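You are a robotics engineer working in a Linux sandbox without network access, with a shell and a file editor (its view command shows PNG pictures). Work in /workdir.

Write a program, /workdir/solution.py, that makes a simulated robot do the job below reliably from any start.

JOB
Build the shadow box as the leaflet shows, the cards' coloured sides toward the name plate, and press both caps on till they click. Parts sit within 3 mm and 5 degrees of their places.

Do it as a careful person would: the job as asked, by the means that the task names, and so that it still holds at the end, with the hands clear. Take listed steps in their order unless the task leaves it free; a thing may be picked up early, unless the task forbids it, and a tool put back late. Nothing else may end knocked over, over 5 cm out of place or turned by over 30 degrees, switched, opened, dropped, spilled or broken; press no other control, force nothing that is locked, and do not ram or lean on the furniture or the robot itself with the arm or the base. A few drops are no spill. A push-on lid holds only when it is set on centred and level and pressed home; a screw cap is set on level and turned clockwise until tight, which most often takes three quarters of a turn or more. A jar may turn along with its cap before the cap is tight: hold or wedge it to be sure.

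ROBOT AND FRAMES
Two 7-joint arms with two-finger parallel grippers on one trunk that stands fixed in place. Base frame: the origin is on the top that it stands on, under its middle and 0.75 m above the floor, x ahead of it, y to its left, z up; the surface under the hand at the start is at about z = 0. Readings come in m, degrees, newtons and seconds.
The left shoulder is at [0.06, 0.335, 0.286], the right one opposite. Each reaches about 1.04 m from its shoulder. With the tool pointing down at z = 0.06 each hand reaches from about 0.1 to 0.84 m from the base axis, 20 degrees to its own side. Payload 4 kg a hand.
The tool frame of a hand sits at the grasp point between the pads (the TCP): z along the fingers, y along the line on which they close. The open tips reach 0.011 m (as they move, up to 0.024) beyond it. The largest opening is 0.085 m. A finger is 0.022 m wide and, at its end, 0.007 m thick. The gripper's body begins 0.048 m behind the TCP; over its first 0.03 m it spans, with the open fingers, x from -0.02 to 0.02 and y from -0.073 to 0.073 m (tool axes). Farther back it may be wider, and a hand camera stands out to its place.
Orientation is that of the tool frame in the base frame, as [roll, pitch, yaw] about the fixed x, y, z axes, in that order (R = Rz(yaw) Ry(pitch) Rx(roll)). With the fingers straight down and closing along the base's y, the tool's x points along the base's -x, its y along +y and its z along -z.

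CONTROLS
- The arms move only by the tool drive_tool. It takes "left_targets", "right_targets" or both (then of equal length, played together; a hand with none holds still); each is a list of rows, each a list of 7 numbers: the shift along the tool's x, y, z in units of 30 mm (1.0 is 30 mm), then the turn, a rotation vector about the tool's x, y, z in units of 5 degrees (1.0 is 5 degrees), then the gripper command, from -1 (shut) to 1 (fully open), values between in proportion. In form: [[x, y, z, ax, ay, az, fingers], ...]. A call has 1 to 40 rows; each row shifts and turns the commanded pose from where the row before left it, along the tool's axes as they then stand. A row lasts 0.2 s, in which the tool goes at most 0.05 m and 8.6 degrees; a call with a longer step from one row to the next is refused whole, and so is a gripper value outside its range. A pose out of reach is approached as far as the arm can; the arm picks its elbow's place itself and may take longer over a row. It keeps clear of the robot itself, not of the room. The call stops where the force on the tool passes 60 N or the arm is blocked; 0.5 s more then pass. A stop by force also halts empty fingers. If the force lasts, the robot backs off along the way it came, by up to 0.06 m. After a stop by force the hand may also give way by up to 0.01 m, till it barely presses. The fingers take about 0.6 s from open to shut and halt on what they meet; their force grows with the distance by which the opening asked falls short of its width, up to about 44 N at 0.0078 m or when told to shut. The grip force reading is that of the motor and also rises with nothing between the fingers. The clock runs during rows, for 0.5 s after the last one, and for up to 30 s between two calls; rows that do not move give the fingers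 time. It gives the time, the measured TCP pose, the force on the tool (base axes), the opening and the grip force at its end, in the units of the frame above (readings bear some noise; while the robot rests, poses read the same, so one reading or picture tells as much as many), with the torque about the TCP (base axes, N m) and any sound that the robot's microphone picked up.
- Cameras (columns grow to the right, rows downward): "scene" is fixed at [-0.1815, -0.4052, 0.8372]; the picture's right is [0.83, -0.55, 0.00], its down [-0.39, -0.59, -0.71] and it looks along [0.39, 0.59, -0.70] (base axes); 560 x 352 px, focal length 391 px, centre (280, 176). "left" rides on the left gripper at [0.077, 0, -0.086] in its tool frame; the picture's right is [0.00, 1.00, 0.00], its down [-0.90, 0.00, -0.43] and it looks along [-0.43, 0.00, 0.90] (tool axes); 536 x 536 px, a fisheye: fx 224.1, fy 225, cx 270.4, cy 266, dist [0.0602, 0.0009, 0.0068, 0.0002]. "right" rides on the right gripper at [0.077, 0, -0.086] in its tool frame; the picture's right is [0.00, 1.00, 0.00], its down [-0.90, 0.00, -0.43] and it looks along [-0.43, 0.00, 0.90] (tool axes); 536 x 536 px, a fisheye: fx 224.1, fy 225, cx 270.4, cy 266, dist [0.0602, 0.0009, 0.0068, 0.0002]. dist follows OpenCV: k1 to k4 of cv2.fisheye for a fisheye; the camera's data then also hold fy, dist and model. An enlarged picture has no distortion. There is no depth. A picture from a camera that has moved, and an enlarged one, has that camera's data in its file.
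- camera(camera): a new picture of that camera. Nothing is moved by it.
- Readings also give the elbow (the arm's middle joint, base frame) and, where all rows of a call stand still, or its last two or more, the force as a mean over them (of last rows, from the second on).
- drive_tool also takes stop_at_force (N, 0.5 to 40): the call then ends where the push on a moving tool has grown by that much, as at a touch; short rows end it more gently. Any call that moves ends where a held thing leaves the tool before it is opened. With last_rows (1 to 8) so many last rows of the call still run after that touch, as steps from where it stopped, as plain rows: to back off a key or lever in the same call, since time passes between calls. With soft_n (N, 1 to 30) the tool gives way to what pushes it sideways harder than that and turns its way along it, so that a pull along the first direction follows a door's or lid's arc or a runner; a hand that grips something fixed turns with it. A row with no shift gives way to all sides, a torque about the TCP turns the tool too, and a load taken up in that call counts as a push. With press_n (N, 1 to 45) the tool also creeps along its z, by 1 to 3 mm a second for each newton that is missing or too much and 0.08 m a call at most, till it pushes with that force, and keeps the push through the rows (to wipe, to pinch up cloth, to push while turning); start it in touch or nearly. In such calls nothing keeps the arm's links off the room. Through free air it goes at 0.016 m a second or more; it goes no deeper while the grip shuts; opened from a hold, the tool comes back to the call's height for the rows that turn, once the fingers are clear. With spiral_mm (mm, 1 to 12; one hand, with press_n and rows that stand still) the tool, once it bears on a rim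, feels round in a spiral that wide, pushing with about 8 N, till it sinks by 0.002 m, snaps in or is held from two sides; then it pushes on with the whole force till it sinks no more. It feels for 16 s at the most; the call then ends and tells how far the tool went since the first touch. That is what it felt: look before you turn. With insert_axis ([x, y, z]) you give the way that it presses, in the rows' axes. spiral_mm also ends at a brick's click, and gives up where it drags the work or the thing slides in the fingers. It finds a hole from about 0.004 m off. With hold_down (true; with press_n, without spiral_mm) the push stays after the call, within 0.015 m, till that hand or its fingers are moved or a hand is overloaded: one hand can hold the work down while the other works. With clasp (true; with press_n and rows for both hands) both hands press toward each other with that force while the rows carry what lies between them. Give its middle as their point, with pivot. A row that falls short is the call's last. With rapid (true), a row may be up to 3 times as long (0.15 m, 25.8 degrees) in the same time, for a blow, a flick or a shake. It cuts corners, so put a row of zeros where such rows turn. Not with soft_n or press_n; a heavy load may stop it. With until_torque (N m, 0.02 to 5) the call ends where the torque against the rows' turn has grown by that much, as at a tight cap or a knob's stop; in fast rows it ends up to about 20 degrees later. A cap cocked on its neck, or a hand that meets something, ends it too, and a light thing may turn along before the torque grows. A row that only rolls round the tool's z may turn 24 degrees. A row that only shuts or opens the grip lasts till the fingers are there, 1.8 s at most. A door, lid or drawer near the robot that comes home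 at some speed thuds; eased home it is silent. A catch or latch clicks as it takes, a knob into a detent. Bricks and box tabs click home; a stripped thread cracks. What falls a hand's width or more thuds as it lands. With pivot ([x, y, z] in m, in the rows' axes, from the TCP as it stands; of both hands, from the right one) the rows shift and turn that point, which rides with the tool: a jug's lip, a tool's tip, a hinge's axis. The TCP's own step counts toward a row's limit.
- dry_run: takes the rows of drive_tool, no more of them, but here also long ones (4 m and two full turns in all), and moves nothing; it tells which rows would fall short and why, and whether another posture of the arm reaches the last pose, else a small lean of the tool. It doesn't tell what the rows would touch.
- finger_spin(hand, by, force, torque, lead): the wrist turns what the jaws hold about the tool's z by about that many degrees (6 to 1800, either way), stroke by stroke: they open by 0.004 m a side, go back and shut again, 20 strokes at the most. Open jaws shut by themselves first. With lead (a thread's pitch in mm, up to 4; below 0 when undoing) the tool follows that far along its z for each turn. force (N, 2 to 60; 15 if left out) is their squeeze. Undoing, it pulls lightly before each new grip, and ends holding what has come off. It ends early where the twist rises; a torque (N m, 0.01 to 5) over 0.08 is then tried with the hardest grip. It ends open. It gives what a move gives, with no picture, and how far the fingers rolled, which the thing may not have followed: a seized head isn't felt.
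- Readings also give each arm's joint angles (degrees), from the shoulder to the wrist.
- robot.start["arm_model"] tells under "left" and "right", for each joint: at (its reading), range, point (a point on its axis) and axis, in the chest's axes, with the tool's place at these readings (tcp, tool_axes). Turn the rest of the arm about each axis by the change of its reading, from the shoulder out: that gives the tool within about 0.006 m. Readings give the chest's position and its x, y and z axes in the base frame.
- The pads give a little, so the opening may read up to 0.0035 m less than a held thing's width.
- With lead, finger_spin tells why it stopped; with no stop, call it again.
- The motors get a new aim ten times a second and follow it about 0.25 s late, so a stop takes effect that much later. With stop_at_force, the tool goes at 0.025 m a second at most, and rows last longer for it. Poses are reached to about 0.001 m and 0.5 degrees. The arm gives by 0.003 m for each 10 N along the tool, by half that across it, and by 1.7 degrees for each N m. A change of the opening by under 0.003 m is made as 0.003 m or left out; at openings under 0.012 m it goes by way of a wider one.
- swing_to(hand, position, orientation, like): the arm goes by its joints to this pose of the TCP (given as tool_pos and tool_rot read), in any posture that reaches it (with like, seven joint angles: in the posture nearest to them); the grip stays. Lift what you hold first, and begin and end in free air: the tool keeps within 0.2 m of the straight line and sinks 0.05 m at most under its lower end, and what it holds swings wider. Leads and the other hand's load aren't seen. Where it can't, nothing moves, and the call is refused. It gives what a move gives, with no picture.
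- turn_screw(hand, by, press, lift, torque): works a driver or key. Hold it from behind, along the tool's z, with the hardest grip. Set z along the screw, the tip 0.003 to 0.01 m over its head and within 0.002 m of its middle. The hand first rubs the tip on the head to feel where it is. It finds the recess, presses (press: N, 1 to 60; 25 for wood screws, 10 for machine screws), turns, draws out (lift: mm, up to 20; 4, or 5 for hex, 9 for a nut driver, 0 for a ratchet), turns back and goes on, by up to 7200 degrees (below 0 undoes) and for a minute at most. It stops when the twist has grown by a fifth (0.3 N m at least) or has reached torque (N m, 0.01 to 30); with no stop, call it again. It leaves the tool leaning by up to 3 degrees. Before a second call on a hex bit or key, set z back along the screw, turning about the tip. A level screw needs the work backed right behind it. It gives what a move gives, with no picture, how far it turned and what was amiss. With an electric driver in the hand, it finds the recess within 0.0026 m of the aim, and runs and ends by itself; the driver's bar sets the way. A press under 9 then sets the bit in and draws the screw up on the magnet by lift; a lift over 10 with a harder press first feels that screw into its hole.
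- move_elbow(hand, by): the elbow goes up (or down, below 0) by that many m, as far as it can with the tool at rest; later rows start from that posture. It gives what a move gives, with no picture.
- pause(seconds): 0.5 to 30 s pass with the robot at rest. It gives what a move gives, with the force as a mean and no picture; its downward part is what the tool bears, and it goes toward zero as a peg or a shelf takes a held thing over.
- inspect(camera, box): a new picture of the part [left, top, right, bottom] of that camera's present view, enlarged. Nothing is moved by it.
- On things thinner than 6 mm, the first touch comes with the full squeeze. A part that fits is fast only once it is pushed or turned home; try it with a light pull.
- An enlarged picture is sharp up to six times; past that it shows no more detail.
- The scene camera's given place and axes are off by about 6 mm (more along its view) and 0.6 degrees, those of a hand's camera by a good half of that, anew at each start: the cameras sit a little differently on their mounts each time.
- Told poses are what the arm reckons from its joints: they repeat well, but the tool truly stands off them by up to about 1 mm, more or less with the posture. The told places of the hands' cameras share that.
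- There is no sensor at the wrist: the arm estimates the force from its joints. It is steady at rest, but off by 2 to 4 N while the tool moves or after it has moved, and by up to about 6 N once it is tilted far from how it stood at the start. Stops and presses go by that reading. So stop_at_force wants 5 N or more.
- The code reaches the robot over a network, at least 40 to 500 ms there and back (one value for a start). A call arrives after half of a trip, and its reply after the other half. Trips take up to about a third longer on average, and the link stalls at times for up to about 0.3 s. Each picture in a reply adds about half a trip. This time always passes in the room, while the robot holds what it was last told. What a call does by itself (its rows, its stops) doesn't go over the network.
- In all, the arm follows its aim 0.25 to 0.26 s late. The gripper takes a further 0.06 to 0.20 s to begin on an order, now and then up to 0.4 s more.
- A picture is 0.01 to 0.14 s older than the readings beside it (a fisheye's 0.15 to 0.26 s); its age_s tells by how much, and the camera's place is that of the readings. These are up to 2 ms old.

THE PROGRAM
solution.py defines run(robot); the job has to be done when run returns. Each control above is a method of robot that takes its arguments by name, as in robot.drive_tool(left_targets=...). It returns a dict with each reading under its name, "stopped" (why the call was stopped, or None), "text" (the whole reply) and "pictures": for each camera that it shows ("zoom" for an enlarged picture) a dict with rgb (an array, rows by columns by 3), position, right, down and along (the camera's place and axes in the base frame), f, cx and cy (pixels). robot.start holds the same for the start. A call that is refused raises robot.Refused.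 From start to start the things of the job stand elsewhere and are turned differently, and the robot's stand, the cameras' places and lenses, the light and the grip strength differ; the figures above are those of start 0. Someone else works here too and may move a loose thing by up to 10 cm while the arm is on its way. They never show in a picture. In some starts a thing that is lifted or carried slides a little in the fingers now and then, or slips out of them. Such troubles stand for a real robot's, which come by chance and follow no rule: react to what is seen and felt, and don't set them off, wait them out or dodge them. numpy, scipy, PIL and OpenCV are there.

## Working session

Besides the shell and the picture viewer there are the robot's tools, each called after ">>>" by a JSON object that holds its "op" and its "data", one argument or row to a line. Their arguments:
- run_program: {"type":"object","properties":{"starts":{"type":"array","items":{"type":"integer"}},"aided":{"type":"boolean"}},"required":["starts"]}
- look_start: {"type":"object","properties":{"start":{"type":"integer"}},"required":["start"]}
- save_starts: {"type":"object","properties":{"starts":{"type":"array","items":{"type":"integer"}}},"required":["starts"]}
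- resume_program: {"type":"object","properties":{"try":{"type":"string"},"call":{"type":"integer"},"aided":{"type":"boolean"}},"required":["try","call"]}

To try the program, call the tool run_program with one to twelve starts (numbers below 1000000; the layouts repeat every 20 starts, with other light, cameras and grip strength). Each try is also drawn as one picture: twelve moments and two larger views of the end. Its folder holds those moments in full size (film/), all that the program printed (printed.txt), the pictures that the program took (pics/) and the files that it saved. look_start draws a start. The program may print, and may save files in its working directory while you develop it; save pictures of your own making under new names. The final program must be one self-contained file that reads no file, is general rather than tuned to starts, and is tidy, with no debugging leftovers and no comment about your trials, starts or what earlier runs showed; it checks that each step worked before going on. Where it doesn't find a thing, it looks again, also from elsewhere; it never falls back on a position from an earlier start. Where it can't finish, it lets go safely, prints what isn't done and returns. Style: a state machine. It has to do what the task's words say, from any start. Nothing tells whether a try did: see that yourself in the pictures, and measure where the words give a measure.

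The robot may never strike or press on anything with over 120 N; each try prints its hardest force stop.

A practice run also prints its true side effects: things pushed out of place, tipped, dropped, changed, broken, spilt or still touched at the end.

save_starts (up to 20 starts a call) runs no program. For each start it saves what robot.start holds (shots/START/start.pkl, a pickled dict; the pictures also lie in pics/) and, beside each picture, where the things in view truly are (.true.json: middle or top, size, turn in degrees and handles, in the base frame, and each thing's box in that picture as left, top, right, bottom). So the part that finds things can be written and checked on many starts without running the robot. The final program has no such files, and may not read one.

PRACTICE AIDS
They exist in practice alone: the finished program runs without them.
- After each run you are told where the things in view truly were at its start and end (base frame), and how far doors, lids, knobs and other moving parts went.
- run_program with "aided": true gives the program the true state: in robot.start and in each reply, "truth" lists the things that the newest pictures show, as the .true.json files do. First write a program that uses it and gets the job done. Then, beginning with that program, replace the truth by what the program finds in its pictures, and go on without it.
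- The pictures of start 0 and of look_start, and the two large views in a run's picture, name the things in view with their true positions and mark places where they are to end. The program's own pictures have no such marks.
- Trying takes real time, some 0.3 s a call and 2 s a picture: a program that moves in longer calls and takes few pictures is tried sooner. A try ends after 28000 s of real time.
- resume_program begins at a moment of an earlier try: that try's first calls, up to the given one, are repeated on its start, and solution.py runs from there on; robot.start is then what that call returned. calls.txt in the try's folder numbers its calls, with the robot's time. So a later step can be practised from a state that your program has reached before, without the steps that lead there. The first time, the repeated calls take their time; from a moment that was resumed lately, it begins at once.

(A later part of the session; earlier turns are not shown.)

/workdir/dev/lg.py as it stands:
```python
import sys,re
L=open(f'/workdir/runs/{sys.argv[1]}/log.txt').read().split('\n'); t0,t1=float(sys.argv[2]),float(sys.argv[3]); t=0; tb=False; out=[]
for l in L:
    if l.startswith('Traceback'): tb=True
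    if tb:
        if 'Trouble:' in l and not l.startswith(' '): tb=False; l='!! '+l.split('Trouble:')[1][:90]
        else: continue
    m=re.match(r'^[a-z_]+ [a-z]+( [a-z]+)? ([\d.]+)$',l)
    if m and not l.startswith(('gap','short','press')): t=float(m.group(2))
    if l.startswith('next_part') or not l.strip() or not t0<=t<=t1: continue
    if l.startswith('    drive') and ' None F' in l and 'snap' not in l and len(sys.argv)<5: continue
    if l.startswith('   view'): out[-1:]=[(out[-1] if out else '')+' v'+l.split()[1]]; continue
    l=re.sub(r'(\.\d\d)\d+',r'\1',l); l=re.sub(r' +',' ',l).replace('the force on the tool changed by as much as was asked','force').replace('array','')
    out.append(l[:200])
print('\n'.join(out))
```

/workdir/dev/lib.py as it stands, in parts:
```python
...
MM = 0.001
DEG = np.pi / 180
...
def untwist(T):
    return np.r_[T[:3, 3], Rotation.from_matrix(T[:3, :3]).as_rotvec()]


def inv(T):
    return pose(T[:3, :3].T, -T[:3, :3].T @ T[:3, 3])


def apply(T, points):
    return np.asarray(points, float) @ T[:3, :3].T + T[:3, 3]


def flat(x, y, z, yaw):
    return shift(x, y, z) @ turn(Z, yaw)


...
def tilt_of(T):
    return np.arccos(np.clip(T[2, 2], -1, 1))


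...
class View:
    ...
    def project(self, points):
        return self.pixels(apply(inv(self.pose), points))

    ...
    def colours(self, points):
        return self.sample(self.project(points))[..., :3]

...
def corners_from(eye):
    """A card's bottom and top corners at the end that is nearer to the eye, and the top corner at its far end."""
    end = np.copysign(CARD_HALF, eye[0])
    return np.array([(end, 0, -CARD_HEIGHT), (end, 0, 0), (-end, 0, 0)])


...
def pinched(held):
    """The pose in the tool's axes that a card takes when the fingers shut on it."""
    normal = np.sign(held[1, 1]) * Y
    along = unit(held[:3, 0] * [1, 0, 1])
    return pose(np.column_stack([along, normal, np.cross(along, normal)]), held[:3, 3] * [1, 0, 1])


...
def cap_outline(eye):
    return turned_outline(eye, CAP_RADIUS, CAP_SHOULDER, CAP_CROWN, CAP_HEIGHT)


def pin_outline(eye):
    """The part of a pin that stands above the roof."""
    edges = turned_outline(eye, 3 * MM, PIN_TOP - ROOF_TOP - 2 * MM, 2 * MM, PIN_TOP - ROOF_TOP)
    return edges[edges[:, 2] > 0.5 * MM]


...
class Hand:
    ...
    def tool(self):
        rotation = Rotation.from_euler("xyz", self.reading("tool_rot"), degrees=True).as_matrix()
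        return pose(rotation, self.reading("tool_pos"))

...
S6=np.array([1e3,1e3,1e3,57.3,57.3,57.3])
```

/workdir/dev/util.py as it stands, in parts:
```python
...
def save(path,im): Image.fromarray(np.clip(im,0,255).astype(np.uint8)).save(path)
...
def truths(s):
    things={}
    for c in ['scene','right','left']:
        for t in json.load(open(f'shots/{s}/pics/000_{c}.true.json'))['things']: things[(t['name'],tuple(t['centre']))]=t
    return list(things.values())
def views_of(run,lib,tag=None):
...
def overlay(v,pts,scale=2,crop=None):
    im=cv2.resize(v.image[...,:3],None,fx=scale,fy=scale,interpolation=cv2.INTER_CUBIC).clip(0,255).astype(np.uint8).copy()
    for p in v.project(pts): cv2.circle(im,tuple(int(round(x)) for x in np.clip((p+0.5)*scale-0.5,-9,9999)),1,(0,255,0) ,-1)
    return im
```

View /tmp/m.png

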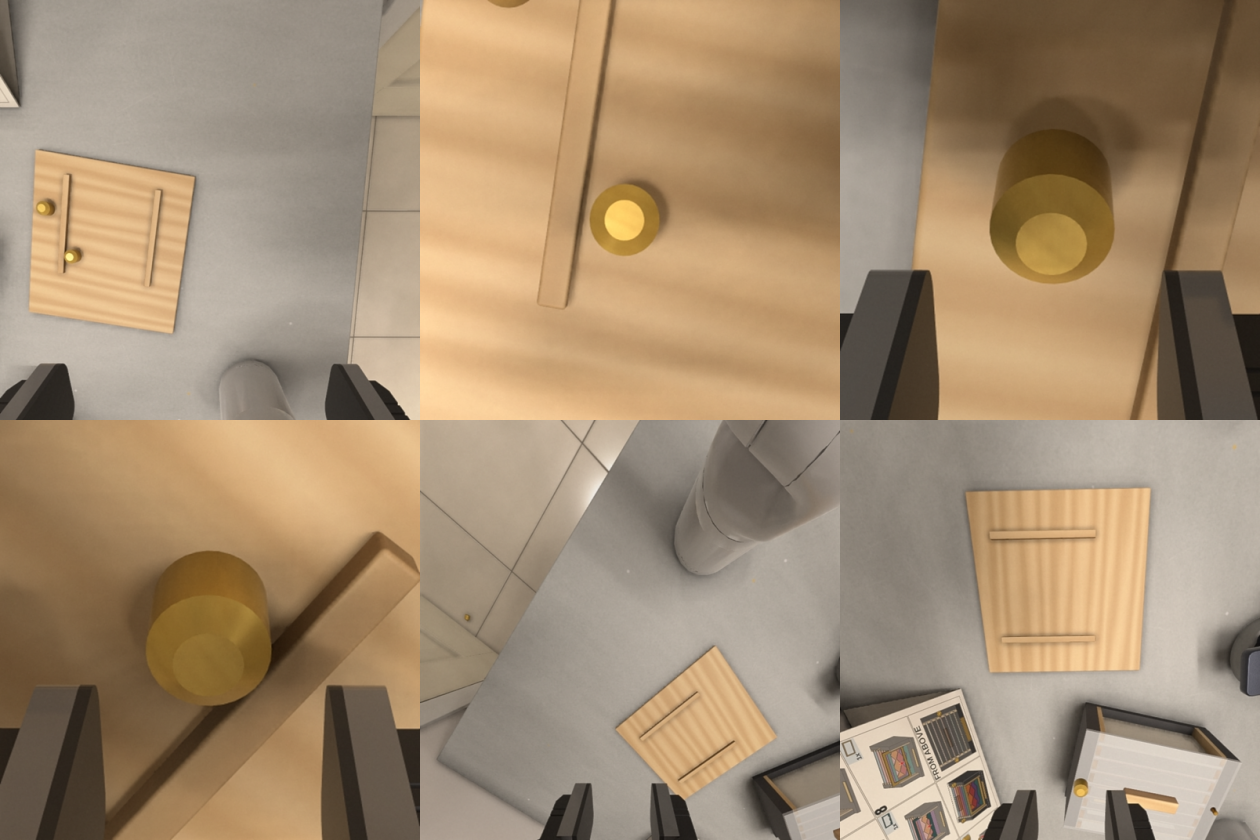

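```bash
cd /workdir && head -5 runs/017_start19/calls.txt | cut -c1-200; awk '{print}' runs/017_start19/calls.txt | cut -c1-160 | sed -n '330,400p'
```

```text
1 0.2 s dry_run
2 2.6 s drive_tool
3 3.0 s dry_run
4 5.3 s drive_tool
5 5.7 s camera
330 601.0 s dry_run
331 603.6 s drive_tool
332 604.0 s dry_run
333 605.6 s drive_tool
334 606.0 s inspect
335 607.9 s drive_tool
336 609.1 s drive_tool
337 610.5 s drive_tool
338 611.8 s drive_tool
339 614.0 s drive_tool
340 615.3 s drive_tool
341 617.3 s drive_tool
342 618.8 s drive_tool
343 620.5 s drive_tool
344 621.8 s drive_tool
345 623.9 s drive_tool
346 625.8 s drive_tool
347 640.7 s swing_to
348 641.1 s inspect
349 642.1 s dry_run
350 644.0 s drive_tool
351 644.6 s inspect
352 648.3 s swing_to
353 648.7 s inspect
354 656.4 s swing_to
355 671.2 s swing_to
356 671.7 s inspect
357 677.9 s swing_to
358 678.3 s dry_run
359 680.4 s drive_tool
360 680.8 s inspect
361 683.2 s drive_tool
362 687.3 s swing_to
363 687.7 s inspect
364 688.6 s dry_run
365 690.7 s drive_tool
366 696.2 s swing_to
367 696.7 s inspect
368 697.5 s dry_run
369 699.7 s drive_tool
370 700.1 s inspect
371 704.0 s swing_to
372 704.4 s inspect
373 711.0 s swing_to
374 715.3 s swing_to
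375 715.7 s dry_run
376 717.8 s drive_tool
377 718.2 s inspect
378 720.5 s drive_tool
379 724.8 s swing_to
380 730.3 s swing_to
381 730.7 s inspect
382 731.6 s dry_run
383 733.9 s drive_tool
384 734.2 s inspect
385 738.1 s swing_to
386 738.5 s inspect
387 745.2 s swing_to
388 749.6 s swing_to
389 750.0 s dry_run
390 752.1 s drive_tool
391 752.6 s inspect
392 755.0 s drive_tool
393 757.3 s swing_to
394 757.7 s inspect
395 760.4 s swing_to
396 760.8 s dry_run
397 762.9 s drive_tool
398 763.3 s inspect
399 765.9 s drive_tool
400 770.5 s swing_to
```

```bash
cd /workdir && grep -h "card held" runs/017_start19/log.txt | cut -c1-150; cat > /tmp/t.py <<'E'
import sys; sys.path.insert(0,'dev')
from util import *
import os
print(sorted(os.listdir('shots')))
print({t['name'] for t in truths(19)})
for s in range(20):
    T=truths(s)
    print(s,[(t['name'][:9],np.round(np.array(t['centre'])*1e3).astype(int).tolist(),t.get('turn') or t.get('yaw')) for t in T if 'cap' in t['name'] or 'roof' in t['name'] or 'board' in t['name'] or 'tray' in t['name']])
print([t for t in truths(19) if 'cap' in t['name']][0])
E
python /tmp/t.py
```

```text
card held [-0.03  0.1  -0.09 -0.07  1.07  0.24] [ True  True False] 1.0 bottom [-1.95 -0.25  0.89]
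card held [ 0.    0.01  0.01 -0.04  0.12  0.02] [ True False] 0.9826086956521739 bottom [-0.21 -0.08  0.11]
card held [ 0.52  0.2   0.56  0.09 -0.81  0.11] [ True  True  True] 0.8067226890756303 bottom [ 1.97  0.2  -0.71]
card held [-0.1  -0.09 -1.03 -0.09  0.66 -0.14] [ True  True] 0.9497907949790795 bottom [-1.25 -0.02  0.01]
card held [-0.01  0.14  0.15 -0.08  2.04  0.2 ] [ True  True False] 0.9942528735632183 bottom [-3.65 -0.19  2.09]
card held [ 0.01 -0.04  0.02  0.06  0.27 -0.07] [ True False] 0.9421965317919075 bottom [-0.47  0.13  0.26]
card held [-0.23 -0.03 -0.8   0.09 -2.61 -0.08] [ True  True  True] 1.0 bottom [ 4.49  0.19 -2.52]
card held [ 0.04  0.03  0.6   0.07 -0.69  0.03] [ True  True] 0.9378531073446328 bottom [1.29 0.14 0.12]
card held [ 0.26  0.07  1.53 -0.07 -0.42  0.21] [ True  True False] 1.0 bottom [ 1.02 -0.25  1.15]
card held [-0.05  0.08 -0.12 -0.3  -1.75  0.2 ] [ True False] 0.834319526627219 bottom [ 3.08 -0.63 -1.65]
card held [ 0.28  0.1   1.4   0.11 -0.89  0.02] [ True  True  True] 0.919831223628692 bottom [1.88 0.27 0.01]
card held [ 0.15  0.12  1.52 -0.07 -0.94  0.09] [ True  True] 0.9787234042553191 bottom [ 1.8  -0.14  0.07]
card held [ 0.07  0.05  0.37 -0.08 -0.55  0.23] [ True  True False] 1.0 bottom [ 1.07 -0.3  -0.13]
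card held [ 0.   -0.    0.   -0.04  0.06 -0.01] [ True False] 0.9766081871345029 bottom [-0.1  -0.06  0.05]
['0', '1', '10', '11', '12', '13', '14', '15', '16', '17', '18', '19', '2', '3', '4', '5', '6', '7', '8', '9']
{'gold window card', 'shadow box frame', 'orange ridge card', 'teal t-shirt', 'red ridge card', 'frosted roof', 'roof board', 'blue sky card', 'card stand', 'pink ridge card', 'gold pin cap', 'purple ridge card', 'teal ridge card', 'shadow box leaflet'}
0 [('frosted r', [329, -141, 28], -85.0), ('gold pin ', [235, -220, 18], -64.0), ('gold pin ', [220, -181, 18], -85.0), ('roof boar', [304, -144, 8], -85.0)]
1 [('frosted r', [364, -404, 25], 91.0), ('gold pin ', [360, -219, 18], 12.0), ('gold pin ', [408, -236, 18], 146.0), ('roof boar', [323, -322, 8], -86.0)]
2 [('frosted r', [311, -267, 28], 69.0), ('gold pin ', [221, -117, 18], -156.0), ('gold pin ', [201, -159, 18], -165.0)]
3 [('frosted r', [323, -273, 28], 103.0), ('gold pin ', [185, -280, 18], -177.0), ('gold pin ', [183, -326, 18], -135.0), ('roof boar', [264, -266, 8], -90.0)]
4 [('frosted r', [368, -281, 28], -96.0), ('gold pin ', [260, -240, 18], -96.0), ('gold pin ', [263, -336, 18], -1.0), ('roof boar', [343, -279, 8], -96.0)]
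5 [('frosted r', [318, -321, 28], -102.0), ('gold pin ', [217, -238, 18], 178.0), ('gold pin ', [214, -332, 18], -117.0), ('roof boar', [294, -316, 8], -102.0)]
6 [('frosted r', [320, -370, 25], -157.0), ('gold pin ', [290, -239, 18], 107.0), ('gold pin ', [216, -248, 18], -91.0), ('roof boar', [262, -284, 8], -88.0)]
7 [('frosted r', [393, -165, 28], -90.0), ('gold pin ', [276, -265, 18], 110.0), ('gold pin ', [294, -128, 18], 10.0), ('roof boar', [368, -165, 8], -90.0)]
8 [('frosted r', [293, -265, 28], -90.0), ('gold pin ', [194, -209, 18], 16.0), ('gold pin ', [171, -384, 9], 0.0), ('roof boar', [268, -265, 8], -90.0)]
9 [('frosted r', [335, -313, 27], 15.0), ('gold pin ', [278, -153, 18], 167.0), ('gold pin ', [267, -205, 18], -67.0), ('roof boar', [254, -253, 8], -84.0)]
10 [('frosted r', [313, -259, 28], -105.0), ('gold pin ', [212, -202, 18], -105.0), ('gold pin ', [197, -260, 18], -105.0), ('roof boar', [289, -253, 8], -105.0)]
11 [('frosted r', [305, -208, 28], -86.0), ('gold pin ', [197, -137, 18], -74.0), ('gold pin ', [213, -306, 18], 166.0), ('roof boar', [280, -210, 8], -86.0)]
12 [('frosted r', [302, -163, 28], 93.0), ('gold pin ', [246, -309, 18], -76.0), ('gold pin ', [175, -332, 10], -17.0), ('roof boar', [253, -204, 8], -86.0)]
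13 [('frosted r', [328, -271, 28], -109.0), ('gold pin ', [253, -179, 18], 164.0), ('gold pin ', [228, -210, 18], -124.0), ('roof boar', [304, -263, 8], -109.0)]
14 [('frosted r', [418, -174, 28], 74.0), ('gold pin ', [293, -161, 18], -175.0), ('gold pin ', [316, -332, 10], -166.0), ('roof boar', [368, -215, 8], -90.0)]
15 [('frosted r', [403, -328, 28], -89.0), ('gold pin ', [290, -300, 18], -89.0), ('gold pin ', [300, -424, 18], 174.0), ('roof boar', [378, -328, 8], -89.0)]
16 [('frosted r', [288, -271, 28], -90.0), ('gold pin ', [184, -227, 18], -80.0), ('gold pin ', [189, -185, 18], -7.0), ('roof boar', [263, -271, 8], -90.0)]
17 [('frosted r', [430, -327, 28], 76.0), ('gold pin ', [301, -293, 18], -132.0), ('gold pin ', [302, -407, 18], -86.0), ('roof boar', [379, -319, 8], -85.0)]
18 [('frosted r', [296, -130, 28], -88.0), ('gold pin ', [180, -91, 18], -51.0), ('gold pin ', [189, -138, 18], 172.0), ('roof boar', [271, -131, 8], -88.0)]
19 [('frosted r', [298, -225, 25], 70.0), ('gold pin ', [325, -52, 18], -43.0), ('gold pin ', [262, -82, 18], -24.0), ('roof boar', [274, -129, 8], -99.0)]
{'name': 'gold pin cap', 'centre': [0.325, -0.052, 0.018], 'size': [0.018, 0.018, 0.02], 'yaw': -43.0, 'tilt': 0, 'foot_top_z': [0.008, 0.028], 'box': [24, 185, 35, 196]}
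```

```bash
cd /workdir && cat > /tmp/t.py <<'E'
import sys; sys.path.insert(0,'dev')
from util import *
import lib
from lib import *
V=views_of('runs/017_start19',lib)
v=V[78]; B=[t for t in truths(19) if t['name']=='roof board'][0]; print(B)
Tb=flat(*B['centre'][:2],0,B['yaw']*DEG)
xs=np.arange(-130,130,0.25)*MM
for z in (16,):
    pts=apply(Tb,np.dstack([*np.meshgrid(xs,xs[::-1]),np.full((len(xs),)*2,z*MM)]))
    im=v.colours(pts).clip(0,255).astype(np.uint8).copy()
    for k in range(-120,121,20):
        p=int((k+130)*4); cv2.line(im,(p,0),(p,20),(255,0,0)); cv2.line(im,(0,p),(20,p),(255,0,0)); cv2.putText(im,str(k),(p-10,35),0,0.4,(255,0,0)); cv2.putText(im,str(-k),(22,p+4),0,0.4,(255,0,0))
    save('/tmp/m.png',im)
for s in range(20):
    T=truths(s); B=[t for t in T if t['name']=='roof board']
    if not B: continue
    Tb=flat(*B[0]['centre'][:2],0,B[0]['yaw']*DEG)
    print(s,[np.round(apply(inv(Tb),t['centre'])*1e3).astype(int).tolist() for t in T if 'cap' in t['name'] or 'frosted' in t['name']])
E
python /tmp/t.py
```

```text
{'name': 'roof board', 'centre': [0.274, -0.129, 0.008], 'size': [0.21, 0.22, 0.016], 'yaw': -99.0, 'tilt': 0, 'foot_top_z': [0.0, 0.016], 'box': [-6, 108, 65, 226]}
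0 [[-1, 25, 28], [70, -75, 18], [30, -87, 18]]
1 [[85, 35, 25], [-100, 44, 18], [-80, 91, 18]]
3 [[7, 59, 28], [14, -79, 18], [60, -81, 18]]
4 [[-1, 25, 28], [-30, -87, 18], [65, -74, 18]]
5 [[0, 25, 28], [-60, -92, 18], [32, -75, 18]]
6 [[88, 55, 25], [-44, 30, 18], [-38, -45, 18]]
7 [[0, 25, 28], [100, -92, 18], [-37, -74, 18]]
8 [[0, 25, 28], [-56, -74, 18], [119, -97, 9]]
9 [[68, 74, 27], [-97, 34, 18], [-46, 18, 18]]
10 [[0, 25, 28], [-29, -88, 18], [31, -87, 18]]
11 [[0, 25, 28], [-79, -78, 18], [91, -74, 18]]
12 [[-37, 52, 28], [104, -14, 18], [122, -87, 10]]
13 [[0, 25, 28], [-63, -76, 18], [-25, -89, 18]]
14 [[-41, 50, 28], [-54, -75, 18], [117, -52, 10]]
15 [[0, 25, 28], [-30, -87, 18], [95, -80, 18]]
16 [[0, 25, 28], [-44, -79, 18], [-86, -74, 18]]
17 [[12, 50, 28], [-33, -75, 18], [81, -84, 18]]
18 [[0, 25, 28], [-43, -90, 18], [4, -82, 18]]
19 [[91, 39, 25], [-84, 38, 18], [-45, -19, 18]]
```

View /tmp/m.png

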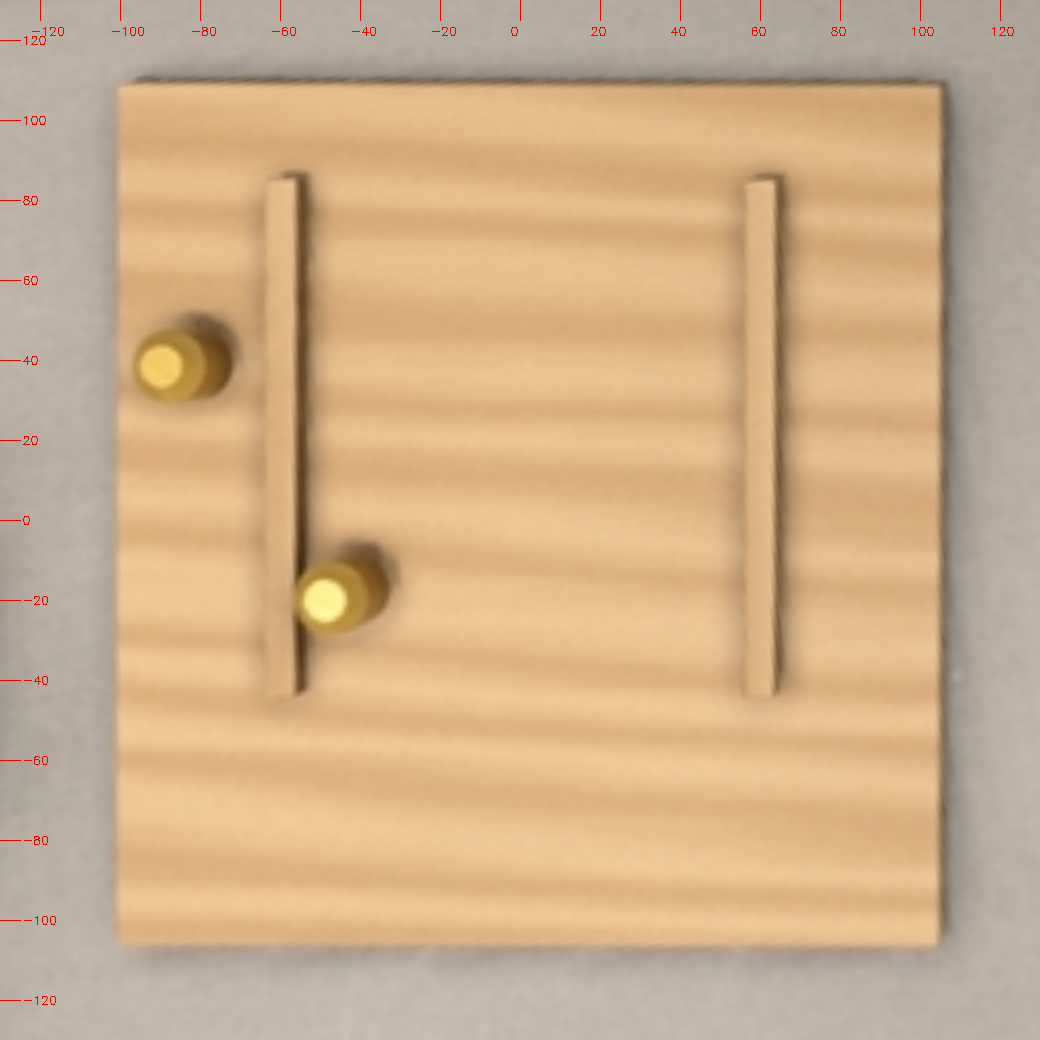

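```bash
cd /workdir && grep -n "find_caps" runs/017_start8/log.txt | head -3; python dev/lg.py 017_start8 560 830 v | cut -c1-190 | tail -n +1 | head -110
```

```text
354:find_caps first cap 526.6
carry first cap 572.4
line_up first cap 574.5 v100
pin [ 0.56 -0.38 0. 0. 0. 0. ] 0.83 v101
cap [-0.51 -0.24 -0.1 -0.04 0.42 0. ] 0.95
set_cap first cap 576.2
 drive left {'stop_at_force': 7} None F [-0.3 1.2 1. ] gap 0.01 err [ 0.01 0.07 -0.07 0.04 0.09 -0.2 ] 
short -0.37
let_go first cap 580.0
check_seat first cap 584.5 v102
cap [-0.13 0.08 1.13 0.06 -0.01 -0. ] 1.0
press_cap first cap 584.5 v103
cap [ 0.25 0.24 0.79 0. -0.07 -0. ] 0.95
 drive left {'stop_at_force': 6} stopped in row 7 (left hand): force; the c F [0.5 1.6 2.4] gap 0.0 err [ 0.61 0.24 -3.5 -0. 0. 0.1 ] snap
 drive left {'press_n': 15} None F [-1.5 4.7 15.4] gap 0.0 err [ 0.04 0.14 0.1 -0.1 0.1 -0.1 ] 
press 15 snap
reach second cap 595.4
 make_plans 4 [('right', ([ 0. , 18.01, 23.48, -39.04, -39.04, -83.73]), 264, 0.08, 0.01, 0.0)]
pick second cap 618.3 v104
cap [ 0.68 4.26 -0.45 -1.61 0.3 0. ] 0.69
 drive right {'stop_at_force': 8} None F [-1.7 -0.5 0. ] gap 0.02 err [-0.46 -0.62 -0.01 -0.13 -0.22 0.1 ] 
gap 0.01
carry second cap 629.1
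line_up second cap 639.1 v105
pin [0. 0. 0. 0. 0. 0.] 0.0
follow_frame second cap 639.1
 drive right {'stop_at_force': 7} None F [-0.8 -0.9 -0.3] gap 0.01 err [-0.26 0.2 -0.3 0.17 0.2 -0.16] 
find_roofed_frame second cap 659.7 v106
 search (0.9, ([200., -15.]), 148) (0.82, ([187.5, -7.5]), 148) (0.81, ([250. , 42.5]), 148) v107
 search (0.97, ([198., -14.]), 148)
 lock_roof [195.43 -13.62 126.13 0.25 -0.19 147.33]
reach second cap 672.4
 make_plans 4 [('right', ([ 0. , 18.01, 23.48, -39.04, -39.04, -83.73]), 263, 0.08, 0.01, 0.0)]
refused
pick second cap 696.5 v108
cap [ 0.81 -2.25 0.35 1.42 -0.32 -0. ] 0.66
 drive right {'stop_at_force': 8} None F [-0.5 -1.1 2.1] gap 0.02 err [ 1.17 0.08 -0.64 0.05 0.27 -0.13] 
gap 0.01
carry second cap 706.7
line_up second cap 715.2 v109
pin [-0.24 1.21 0. 0. 0. 0. ] 0.81 v110
cap [ 0.45 -0. -0.46 -1.24 -0.13 0. ] 0.73
set_cap second cap 716.8
 drive right {'stop_at_force': 7} stopped in row 8 (right hand): force; the F [0. 0.3 0.5] gap 0.01 err [-4.54 -0.31 -5.45 0.17 -0.32 0.06] 
short 6.94
!! it catches on its pin
draw_back second cap 720.2
carry second cap 721.5
line_up second cap 723.0 v111
pin [-0.16 0.18 0. 0. 0. 0. ] 0.91 v112
cap [ 0.14 0.08 -0.04 -0.11 -0.39 -0. ] 0.77
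set_cap second cap 724.6
 drive right {'stop_at_force': 7} stopped in row 8 (right hand): force; the F [0.5 1.2 1.7] gap 0.01 err [-4.36 0.61 -6.3 0.29 0.17 -0.15] 
short 7.17
!! it catches on its pin
draw_back second cap 731.4
carry second cap 732.7
line_up second cap 734.2 v113
pin [0.21 0.42 0. 0. 0. 0. ] 0.81 v114
cap [ 0.05 0.13 0.03 0.01 -0.1 -0. ] 0.76
set_cap second cap 735.8
 drive right {'stop_at_force': 7} stopped in row 8 (right hand): force; the F [-0.4 1.7 1.9] gap 0.01 err [-5.01 -0.39 -5.58 -0.67 -0.04 -0.16] 
short 7.17
!! it catches on its pin
draw_back second cap 741.3
carry second cap 742.6
line_up second cap 744.1 v115
pin [ 0.03 -0.17 0. 0. 0. 0. ] 0.8 v116
cap [ 0.03 0.19 0.04 -0.03 -0.05 -0. ] 0.76
set_cap second cap 745.8
 drive right {'stop_at_force': 7} stopped in row 8 (right hand): force; the F [0.8 0.6 1.8] gap 0.01 err [-3.85 -0.25 -5.29 0.33 0.12 0.1 ] 
short 7.19
!! it catches on its pin
draw_back second cap 749.1
carry second cap 750.4
line_up second cap 751.9 v117
pin [ 0.07 -0.1 0. 0. 0. 0. ] 0.88 v118
cap [-0.01 0.25 0.05 0.02 -0.02 -0. ] 0.74
set_cap second cap 753.5
 drive right {'stop_at_force': 7} stopped in row 7 (right hand): force; the F [1.1 0.3 2. ] gap 0.01 err [-4.5 0.1 -5.26 0.06 -0.05 0.21] 
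short 7.23
!! it catches on its pin
draw_back second cap 756.8
carry second cap 758.1
line_up second cap 759.6 v119
pin [-0.17 -0.01 0. 0. 0. 0. ] 0.8 v120
cap [-0.01 0.36 0.08 -0.01 0.01 0. ] 0.74
set_cap second cap 761.2
 drive right {'stop_at_force': 7} stopped in row 8 (right hand): force; the F [-0.3 -1.3 -0.7] gap 0.01 err [-3.79 -0.24 -3.68 -0.14 -0.08 -0.2 ] 
short 5.93
!! it catches on its pin
draw_back second cap 764.6
carry second cap 765.9
line_up second cap 767.4 v121
pin [ 0.07 -0.02 0. 0. 0. 0. ] 0.8 v122
cap [-0. 0.48 0.1 0.01 0.05 0. ] 0.83
set_cap second cap 769.0
 drive right {'stop_at_force': 7} stopped in row 8 (right hand): force; the F [ 1.4 -0.4 1.5] gap 0.01 err [-4.01 -0.63 -6.24 -0.08 0.24 -0.03] 
short 7.25
!! it catches on its pin
 drive right {'stop_at_force': 7} None F [ 1. -1.9 3.3] gap 0.01 err [ 0.66 -0.8 -0.65 -0.23 -0.05 0.03] 
```

```bash
cd /workdir && python dev/lg.py 017_start8 520 560 v | cut -c1-190; cat > /tmp/t.py <<'E'
import sys; sys.path.insert(0,'dev')
from util import *
import lib
from lib import *
V=views_of('runs/017_start8',lib)
ims=[]
for i in (98,104,105,108,109,110):
    v=V[i]; j=v.meta['job']; p=j['part']; pts=[]
    if p['held'] is not None:
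        T=v.tool@p['held']; pts.append(apply(T,cap_outline(apply(inv(T),v.eye))[:,:3]))
        T=j['frame']@j['seat']; pts.append(apply(T,pin_outline(apply(inv(T),v.eye))[:,:3]))
        print(i,untwist(p['held'])*S6, tilt_of(v.tool@p['held'])/DEG)
    elif p['pose'] is not None:
        T=p['pose']; pts.append(apply(T,cap_outline(apply(inv(T),v.eye))[:,:3]))
    im=overlay(v,np.vstack(pts) if pts else np.zeros((1,3)),1)
    ims.append(cv2.resize(im,(460,460),interpolation=cv2.INTER_AREA))
save('/tmp/m.png',np.vstack([np.hstack(ims[:3]),np.hstack(ims[3:])]))
E
python /tmp/t.py
```

```text
let_go roof 521.6
check_seat roof 526.6 v95
roof [-0.24 -0.31 -0.92 0.19 0.08 0.19] 0.97
find_caps first cap 526.6 v96
 search (0.85, ([ 173. , -382.5]), 0) (0.38, ([ 195.5, -210. ]), 0) (0.2, ([ 57.5, -40.5]), 0) (0.19, ([591.5, -40.5]), 0) (0.19, ([ 117.5, -592.5]), 0) (0.19, ([ 57.5, -522. ]), 0) (0.19, (
 search (0.94, ([ 170. , -382.5]), 0) (0.18, ([ 170. , -396.5]), 0)
cap shares [0.95, 0.67, 0.66, 0.59, 0.48, 0.47]
 lock_cap [ 169.52 -373.7 4.24 90.54 2.85 2.82] v98
 search (0.57, ([ 193.5, -209. ]), 0) (0.14, ([ 237.5, -254. ]), 0)
cap shares [0.9, 0.9, 0.9, 0.9, 0.57, 0.55]
 lock_cap [ 193.4 -208.86 6.28 -0.04 -0.01 0. ]
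caps [([ 169.52, -373.7 , 4.24, 90.54, 2.85, 2.82]), ([ 193.4 , -208.86, 6.28, -0.04, -0.01, 0. ])]
reach first cap 541.2
 make_plans 6 [('left', ([ 0. , -0. , 27.42, -0. , 0. , -90.01]), 27, 0, 0.01, 0.0)]
pick first cap 558.8 v99
cap [ 0.67 0.26 1.44 0.08 -0.02 0. ] 0.8
 drive left {'stop_at_force': 8} None F [-0.7 -0.1 0.9] gap 0.02 err [ 0.49 0.18 0.06 -0.16 0.06 0. ] 
gap 0.01
105 [ -5.93191589   0.18054433  28.60710512 -97.48052184  97.6465333
 -45.45474842] 0.2865418704795268
109 [   2.2236325    -0.15886376   30.79733659 -104.31023072 -104.38285787
   37.46506675] 0.18914327034297662
110 [   2.2236325    -0.15886376   30.79733659 -104.31023072 -104.38285787
   37.46506675] 0.18914327034297662
```

View /tmp/m.png

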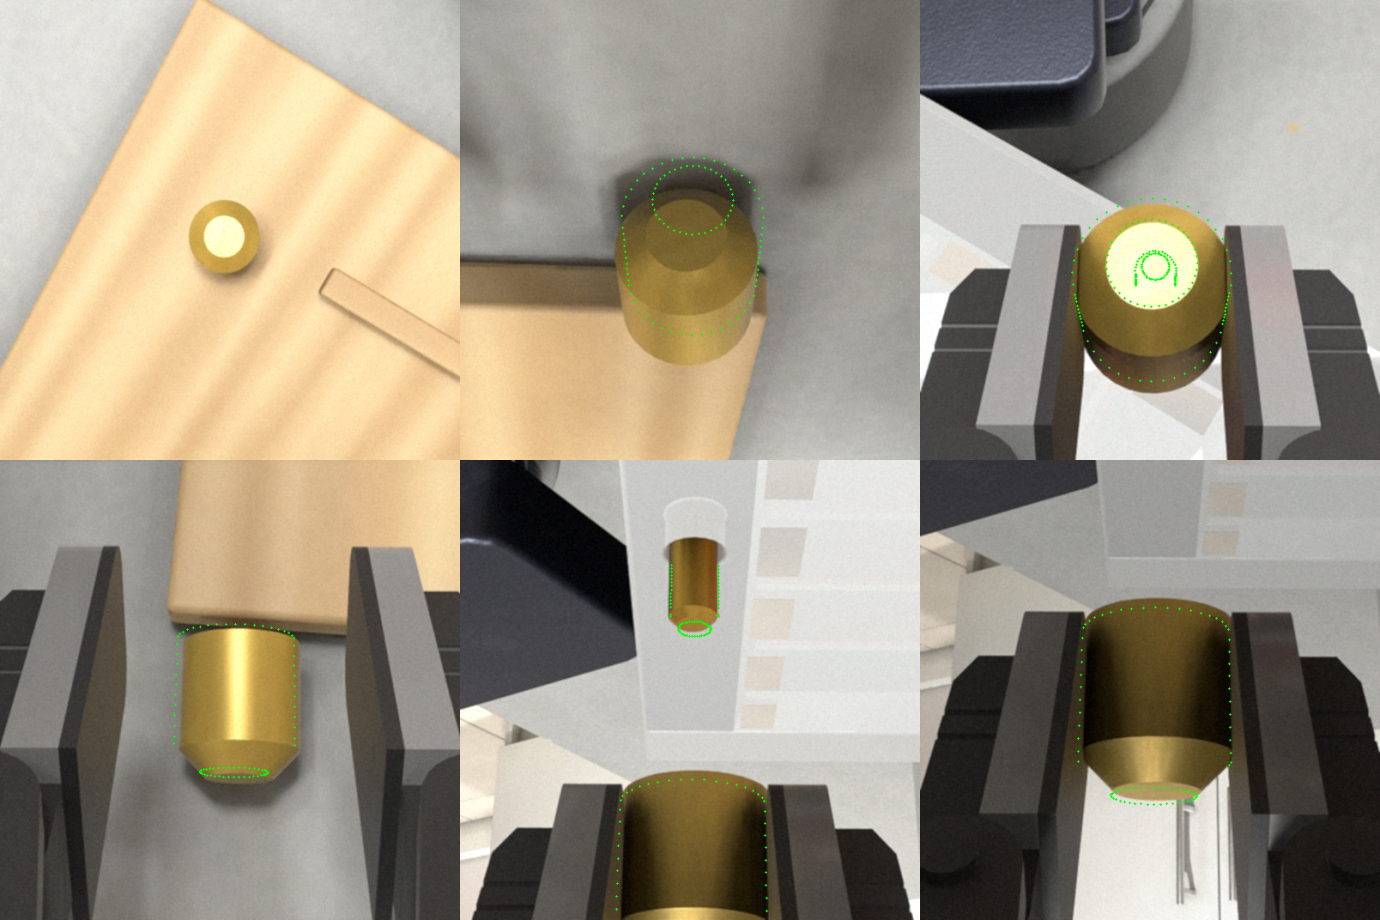

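```bash
cd /workdir && for s in 1 6 8 9 11 12 18 19; do echo "== $s"; awk '/make_plans/{g=$0} /^line_up/{n=$2} /card held/{print n, $0}' runs/017_start$s/log.txt | sed -E 's/card held//; s/ +/ /g; s/(\.[0-9]{2})[0-9]+/\1/g; s/True/T/g; s/False/F/g' | awk '{printf "%s\n",$0}' | grep -E "\[ ?F|\[ ?T F F|\[ ?T F T" | cut -c1-130 | head -8; done; grep -h make_plans runs/017_start*/log.txt | sed -E 's/ +/ /g' | awk '{print}' | cut -c1-140 | grep -v "27.42" | head -5
```

```text
== 1
orange [ 0.01 0.15 -0.09 -0.01 0.07 -0.04] [F T T] 0.84 bottom [-0.12 0.1 -0.15]
== 6
== 8
== 9
red [ 0.07 0. -2.56 0.03 1.35 -0. ] [F T T] 0.9 bottom [-2.34 0.05 -3.49]
teal [ 0.02 0.01 -0.89 0.03 0.48 -0. ] [F T T] 0.94 bottom [-0.84 0.06 -1.22]
== 11
orange [ 0. 0.01 -0. -0.09 0. -0.01] [F F] 0.99 bottom [-0. -0.15 0. ]
red [-0.05 -0.07 0.35 0.24 -3.36 -0.41] [F T T] 0.48 bottom [ 6.12 0.63 -1.83]
red [-0.01 -0.07 0.99 0.18 -2.47 -0.39] [F T T] 0.52 bottom [ 4.51 0.53 -0.65]
red [ 0.03 0.02 2.93 -0.02 -3.57 -0.47] [F T T] 0.45 bottom [6.52 0.28 0.63]
red [-0.07 -0.09 0.67 0.14 -4.84 -0.51] [F T T] 0.45 bottom [ 8.76 0.48 -2.35]
red [-0.02 -0.09 1.89 0.13 -4.35 -0.51] [F T T] 0.45 bottom [ 7.91 0.47 -0.86]
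red [ 0.03 0.06 2.93 0.03 -3.57 -0.46] [F T T] 0.46 bottom [6.52 0.41 0.63]
red [ 0.11 -0.11 4.67 0.1 -2.83 -0.47] [F T T] 0.45 bottom [5.23 0.37 2.81]
== 12
== 18
== 19
 make_plans 6 [('left', array([28., 0., 10., -0., 0., 0.]), 18, 0, 0.045, 0.0)]
 make_plans 6 [('left', array([28., 0., 10., -0., 0., 0.]), 18, 0, 0.045, 0.0)]
 make_plans 6 [('left', array([28., 0., 10., -0., 0., 0.]), 18, 0, 0.045, 0.0)]
 make_plans 6 [('left', array([28., 0., 10., -0., 0., 0.]), 18, 0, 0.045, 0.0)]
 make_plans 6 [('left', array([14.24, 0. , 9.64, -0. , 10. , 0. ]), 18, 0, 0.045, 0.0)]
```

```bash
cd /workdir && cat dev/t_trace.py dev/t_cardplan.py dev/smoke.py
```

```text
import sys,pickle,time,os; sys.path.insert(0,'dev')
from util import *; import lib; from lib import *
np.set_printoptions(suppress=True,linewidth=200,precision=1)
lib.note=lambda *a: OUT.append(' '.join(str(x) for x in a))
class H:
    def __init__(s,v): s.v=v; s.tool=v.tool; s.eye=v.eye
    def look(s,p=None): return s.v
mode=sys.argv[1]
for run in sys.argv[2:]:
    V=views_of(run,lib)
    for i,v in enumerate(V):
        j=v.meta['job']
        if not j or not j['part'] or 'colour' not in j['part']: continue
        p=j['part']; c=Card(p['colour']); c.held=p['held']; OUT=[]
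        lean=tilt_of(v.tool@FINGERS_DOWN)/DEG
        if mode=='pick' and v.tag=='pick': c.seen_near(H(v),p['pose'])
        elif mode=='seat' and v.tag in('insert_card','check_seat') and p['held'] is None: c.seen_placed(H(v),j['frame']@j['seat'])
        elif mode=='held' and v.tag=='line_up' and V[i-1].tag=='line_up' and V[i-1].meta['clock']==v.meta['clock']: c.seen_in(H(v))
        elif mode=='low' and v.tag=='insert_card' and p['held'] is not None: c.seen_lowered(H(v))
        else: continue
        print(run[5:],i,p['colour'][:4],f'l{lean:.0f}',' | '.join(OUT).replace('card ','').replace('  ',' ').replace(' True','T').replace('False','F')[:170])
import sys,pickle,time; sys.path.insert(0,'dev')
from util import *; from lib import *; import lib
S6=np.array([1e3,1e3,1e3,57.3,57.3,57.3]); np.set_printoptions(suppress=True,linewidth=170,precision=0)
class R: pass
ORDER='red teal pink gold orange purple blue'.split()
def setup(s):
    r=R(); r.start=pickle.load(open(f'shots/{s%20}/start.pkl','rb')); job=Job(r); T=truths(s%20)
    g=lambda n:[t for t in T if n in t['name']]
    f=g('frame')[0]; frame=flat(*f['centre'][:2],0,f['yaw']*DEG)@shift(y=0.011)
    st=g('card stand')[0]; stand=flat(*st['centre'][:2],STAND_TOP,st['yaw']*DEG)
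    if s>=20:
        rs=np.random.RandomState(s); sx=rs.choice([0.275,0.275,0.275,0.33,0.377])+rs.uniform(-.004,.004); fy=rs.uniform(-0.09,0.15)
        frame=flat(max(0.178,sx-rs.uniform(0,0.135)),fy,0,rs.uniform(-np.pi,np.pi))@shift(y=0.011); stand=flat(sx,fy+rs.uniform(.23,.31),STAND_TOP,rs.uniform(-105,-73)*DEG)
    job.room.parts_end=max(stand[0,3]+0.15,frame[0,3]+0.1)
    for c in job.cards: c.pose=stand@shift(y=(ORDER.index(c.colour)-3)*STAND_PITCH)
    return job,frame
if __name__=='__main__':
  for s in range(int(sys.argv[1]),int(sys.argv[2])):
    job,frame=setup(s); out=[]; t0=time.time()
    for c in job.cards:
        if s>=20 and c.colour not in('red','teal','pink','blue'): continue
        P=make_plans(job.hands,c,frame)
        if not P: out.append(c.colour+' NONE'+str(c.pose[:2,3]*1e3)+str(frame[:2,3]*1e3)+'%.0f'%(yaw_of(frame)/DEG)); continue
        pl=P[0]; h=pl.hand; sr=h.strain(pl.route(frame),h.obstacles(False))[0]
        Tt=c.pose@pl.grip; eye=apply(pl.grip,CAMERA_PLACE)
        if abs(eye[0])>(0.1 if s<20 else 0.14) or pl.let_go_height or sr>(0.7 if s<20 else 1.5):
            out.append(f"{c.colour[:3]} {h.side[0]} l{tilt_of(pl.grip@FINGERS_DOWN)/DEG:.0f} e{eye[0]*1e3:.0f} s{sr:.1f} h{pl.let_go_height*1e3:.0f} n{len(P)}")
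    if out: print(s,' | '.join(out))
"""Runs solution.py's state machine on a fake robot; perception runs on junk pictures and its results are overridden."""
import sys,pickle,os,random,time; sys.path.insert(0,'/workdir/dev'); sys.path.insert(0,'/workdir')
os.chdir('/workdir'); from util import truths
s=int(sys.argv[1]) if len(sys.argv)>1 else 8; P=float(sys.argv[2]) if len(sys.argv)>2 else 0
random.seed(int(sys.argv[3]) if len(sys.argv)>3 else 0)
start=pickle.load(open(f'shots/{s}/start.pkl','rb')); TR=truths(s); os.makedirs('/tmp/smoke',exist_ok=True); os.chdir('/tmp/smoke')
import solution as L; from solution import *
g=lambda n:[t for t in TR if n in t['name']]
f=g('frame')[0]; FRAME=flat(*f['centre'][:2],0,f['yaw']*DEG)@shift(y=0.011)
CARDS={n:flat(*g(n+' ')[0]['centre'][:2],STAND_TOP,g(n+' ')[0]['yaw']*DEG) for n in CARD_NAMES if n not in('gold','teal')}
for n,k in(('gold','gold window'),('teal','teal ridge')): CARDS[n]=flat(*g(k)[0]['centre'][:2],STAND_TOP,g(k)[0]['yaw']*DEG)
ROOF=flat(*g('frosted')[0]['centre'][:2],ROOF_REST,g('frosted')[0]['yaw']*DEG)
CAPS=[shift(*t['centre'])@(turn(Z,0.05)@turn(X,np.pi/2) if t['centre'][2]<0.0095 else np.eye(4))@shift(z=-0.01) for t in g('pin cap')]
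JOBS=[]; init=Job.__init__
def ini(self,r): init(self,r); JOBS.append(self)
Job.__init__=ini
bad=lambda:random.random()<P
class R:
    class Refused(Exception): pass
    def __init__(self):
        self.start=start; self.T={h:pose(Rotation.from_euler('xyz',start[h+'_tool_rot'],degrees=True).as_matrix(),start[h+'_tool_pos']) for h in('left','right')}; self.gap={'left':.085,'right':.085}
    def reply(self,**k):
        r=dict(stopped=None,text='',clock=0,pictures={}); r.update(k)
        for h,T in self.T.items(): r.update({h+'_tool_pos':T[:3,3].tolist(),h+'_tool_rot':Rotation.from_matrix(T[:3,:3]).as_euler('xyz',degrees=True).tolist(),h+'_finger_gap':self.gap[h]})
        for h in JOBS[0].hands:
            e=h.kinematics.postures(self.T[h.side])[1]
            if len(e): r[h.side+'_elbow']=e[len(e)//2].tolist()
        return r
    def drive_tool(self,left_targets=None,right_targets=None,**o):
        h='left' if left_targets else 'right'; rows=left_targets or right_targets; assert 1<=len(rows)<=40
        stop='stopped by force' if 'stop_at_force' in o and bad() else None
        for r in rows[:1] if stop else rows:
            r=np.array(r); assert np.linalg.norm(r[:3])*.03<=.05 and np.linalg.norm(r[3:6])*5<=8.6 and abs(r[6])<=1,r
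            self.T[h]=self.T[h]@twist(np.r_[r[:3]*.03,r[3:6]*5*DEG]); j=JOBS[0]
            self.gap[h]=max((r[6]+1)/2*.085,j.part.width if j.open_parts and (j.part.held is not None or TAG[0]=='pick') and not (r[6]==-1 and self.gap[h]==0) else 0)
        if rows[-1][6]==-1 and random.random()<P/6: self.gap[h]=0; stop='the held thing left'
        return self.reply(stopped=stop,**({'heard':'snap'} if 'press_n' in o and not bad() else {}))
    def dry_run(self,**k): return dict(text='fine')
    def pause(self,**k): return self.reply()
    def swing_to(self,hand,position,orientation,like): self.T[hand]=pose(Rotation.from_euler('xyz',orientation,degrees=True).as_matrix(),position); return self.reply()
    def camera(self,camera): return self.reply(pictures={camera:start['pictures'][camera]})
    def inspect(self,camera,box): assert box[2]>box[0] and box[3]>box[1],box; return self.reply(pictures={'zoom':start['pictures'][camera]})
seen=set()
def over(name,fn):
    orig=getattr(L,name)
    def w(*a,**k):
        key=(name,sys._getframe(1).f_code.co_name)
        if key not in seen: seen.add(key); orig(*a,**k)
        return fn(*a,**k)
    setattr(L,name,w)
def srch(view,layers,yaws,area,count=1,cell=0):
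    if layers is L.FRAME_LAYERS: return [(1,FRAME)]
    if layers is L.CAP_LAYERS: return [(1,levelled(c,0)) for c in CAPS]
    if layers[0][1]=='line': return [(1,levelled(CARDS['gold'],0))]
    return [(1,levelled(ROOF,0))]
def rc(views,guess,sideways):
    n=min(CARDS,key=lambda n:apart(CARDS[n],guess)[0]); b=bad()
    if sideways>0.005: return {m:(5. if b else 0,guess) for m in CARD_NAMES}
    return {m:(0 if m==n and apart(CARDS[n],guess)[1]<1 else 5.,guess) for m in CARD_NAMES}
over('search',srch); over('read_card',rc); over('standing_cards',lambda v,st:[T for n,T in CARDS.items() if not bad()])
over('fit_outline',lambda v,o,st,*a,**k:(st,0.0 if bad() else 1.0))
over('fit_corners',lambda v,gs,c,*a:(gs@turn(Y,0.1) if bad() else gs,np.ones(len(c),bool)))
over('lock_frame',lambda *a,**k:None if bad() else FRAME); over('lock_roof',lambda v,g:None if bad() else ROOF if g[2,3]<0.1 else raised(FRAME,WALL_TOP))
over('lock_cap',lambda v,sp,*a,**k:None if bad() else min(CAPS,key=lambda c:np.linalg.norm(c[:2,3]-sp[:2])))
t=time.time(); L.run(R()); print('smoke ok',round(time.time()-t))
```

```bash
cd /workdir && cat > dev/t_marks.py <<'E'
import sys; sys.path.insert(0,'dev')
from util import *
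import lib
from lib import *
# t_marks.py run:idx ...  shows near views with the expected corners
ims=[]; cache={}
for a in sys.argv[1:]:
    r,i=a.split(':'); V=cache.setdefault(r,None) or views_of('runs/'+r,lib); cache[r]=V
    v=V[int(i)]; p=v.meta['job']['part']; T=v.tool@pinched(p['held']); c=corners_from(apply(inv(T),v.eye))
    im=v.image[...,:3].clip(0,255).astype(np.uint8).copy(); px=v.project(apply(T,c))
    for q in px: cv2.line(im,(int(q[0])+25,int(q[1])),(int(q[0])+60,int(q[1])),(0,255,0),1)
    u=int(px[0,0]); im=np.pad(im,((0,0),(200,200),(0,0)))[:,u+200-100:u+200+100].copy()
    cv2.putText(im,a[4:],(2,14),0,0.45,(255,255,0)); ims.append(cv2.resize(im,None,fx=1.15,fy=1.15))
    print(a,im.shape,round(v.focal[0]),apply(inv(T),v.eye)*1e3)
save('/tmp/m.png',np.hstack(ims))
E
for s in 1 9 11 12; do echo == $s; grep -B3 "card held" runs/017_start$s/log.txt | grep -E "view|card held" | awk '/view/{v=v" "$2} /held/{print v, $0; v=""}' | grep -E "\[ ?False" | cut -c1-100 | head -4; done;  python dev/lg.py 017_start12 200 330 | grep -A12 "line_up red" | head -30
```

```text
== 1
 58 59 card held [ 0.01  0.15 -0.09 -0.01  0.07 -0.04] [False  True  True] 0.8497409326424871 bottom
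== 9
 45 46 card held [ 0.07  0.   -2.56  0.03  1.35 -0.  ] [False  True  True] 0.9 bottom [-2.34  0.05 -
 59 60 card held [ 0.02  0.01 -0.89  0.03  0.48 -0.  ] [False  True  True] 0.948051948051948 bottom 
== 11
 40 41 card held [ 0.    0.01 -0.   -0.09  0.   -0.01] [False False] 0.9941176470588236 bottom [-0. 
 50 51 card held [-0.05 -0.07  0.35  0.24 -3.36 -0.41] [False  True  True] 0.48823529411764705 botto
 53 54 card held [-0.01 -0.07  0.99  0.18 -2.47 -0.39] [False  True  True] 0.52046783625731 bottom [
 56 57 card held [ 0.03  0.02  2.93 -0.02 -3.57 -0.47] [False  True  True] 0.4506172839506173 bottom
== 12
line_up red card 283.3 v44
frame [-0.53 -0.11 0. 0. 0. -0.12] 0.92 v45 v46
card held [-1.1 0.08 -6.6 0. 3.08 -0.26] [ True True True] 0.77 bottom [-6.67 -0.09 -8.66]
insert_card red card 286.0
 drive right {'stop_at_force': 7} stopped in row 6 (right hand): force; the F [ 0.4 -1.6 0.4] gap 0.00 err [-2.59 -0.8 -2.66 0.02 0.06 0.19] 
short 3.95
!! it catches on the mouth of its slot
draw_back red card 290.9
carry red card 292.4
line_up red card 293.9 v47
frame [-0.1 0.14 0. 0. 0. 0.09] 0.91 v48 v49
card held [ 0.16 0.06 -3.33 -0.12 0.34 -0.11] [ True True True] 0.71 bottom [-0.49 -0.24 -3.57]
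insert_card red card 296.4
short 0.43 v50 v51
card held [ 0.04 -0.05 -0.48 0.15 0.22 0.06] [ True True] 0.86 bottom [-0.39 0.29 -0.64]
 drive right {'stop_at_force': 7} stopped in row 1 (right hand): force; the F [ 0.2 0.1 -0.1] gap 0.00 err [-39.05 -0.36 -87.76 -0.05 -0.65 -0.03] 
short 96.07
 drive right {'stop_at_force': 12} stopped in row 1 (right hand): force; the F [ 2.7 1.4 -1.8] gap 0.00 err [-40.3 -1.36 -86.12 0.2 -0.3 0. ] 
short 95.32
!! it sticks in its slot
draw_back red card 306.9
carry red card 308.6
line_up red card 310.2 v52
frame [-0.2 0.04 0. 0. 0. -0.06] 0.92 v53 v54
card held [ 0.83 0.12 0.5 0.02 1.49 -0.27] [ True True True] 0.70 bottom [-2.11 -0.03 -0.52]
insert_card red card 312.6
short 0.33 v55 v56
card held [ 0.08 -0.2 -0.9 0.02 -1.19 0.27] [ True True] 0.87 bottom [ 2.39 0.03 -0.02]
 drive right {'stop_at_force': 7} stopped in row 1 (right hand): force; the F [0.7 0.8 0. ] gap 0.00 err [-37.21 -0.52 -88.46 -0.12 0.82 0.16] 
short 95.37
```

```bash
cd /workdir && python dev/t_marks.py 017_start1:58 017_start9:45 017_start9:59 017_start11:50 017_start12:45 017_start12:50 017_start11:40
```

```text
017_start1:58 (536, 200, 3) 816 [ 1.27380287e+02 -9.28533464e-02  8.43776002e+01]
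017_start9:45 (536, 200, 3) 682 [153.72037544   1.07945323  46.59986206]
017_start9:59 (536, 200, 3) 676 [154.03826074   1.07945323  46.78332922]
017_start11:50 (536, 200, 3) 756 [-144.33825029   -5.9143266    63.5446406 ]
017_start12:45 (536, 200, 3) 690 [155.87693036  -2.00215311  48.80840623]
017_start12:50 (536, 200, 3) 713 [152.88288493  -2.00215311  65.67018939]
017_start11:40 (536, 200, 3) 978 [-101.32074802   -5.9143266    95.40052476]
```

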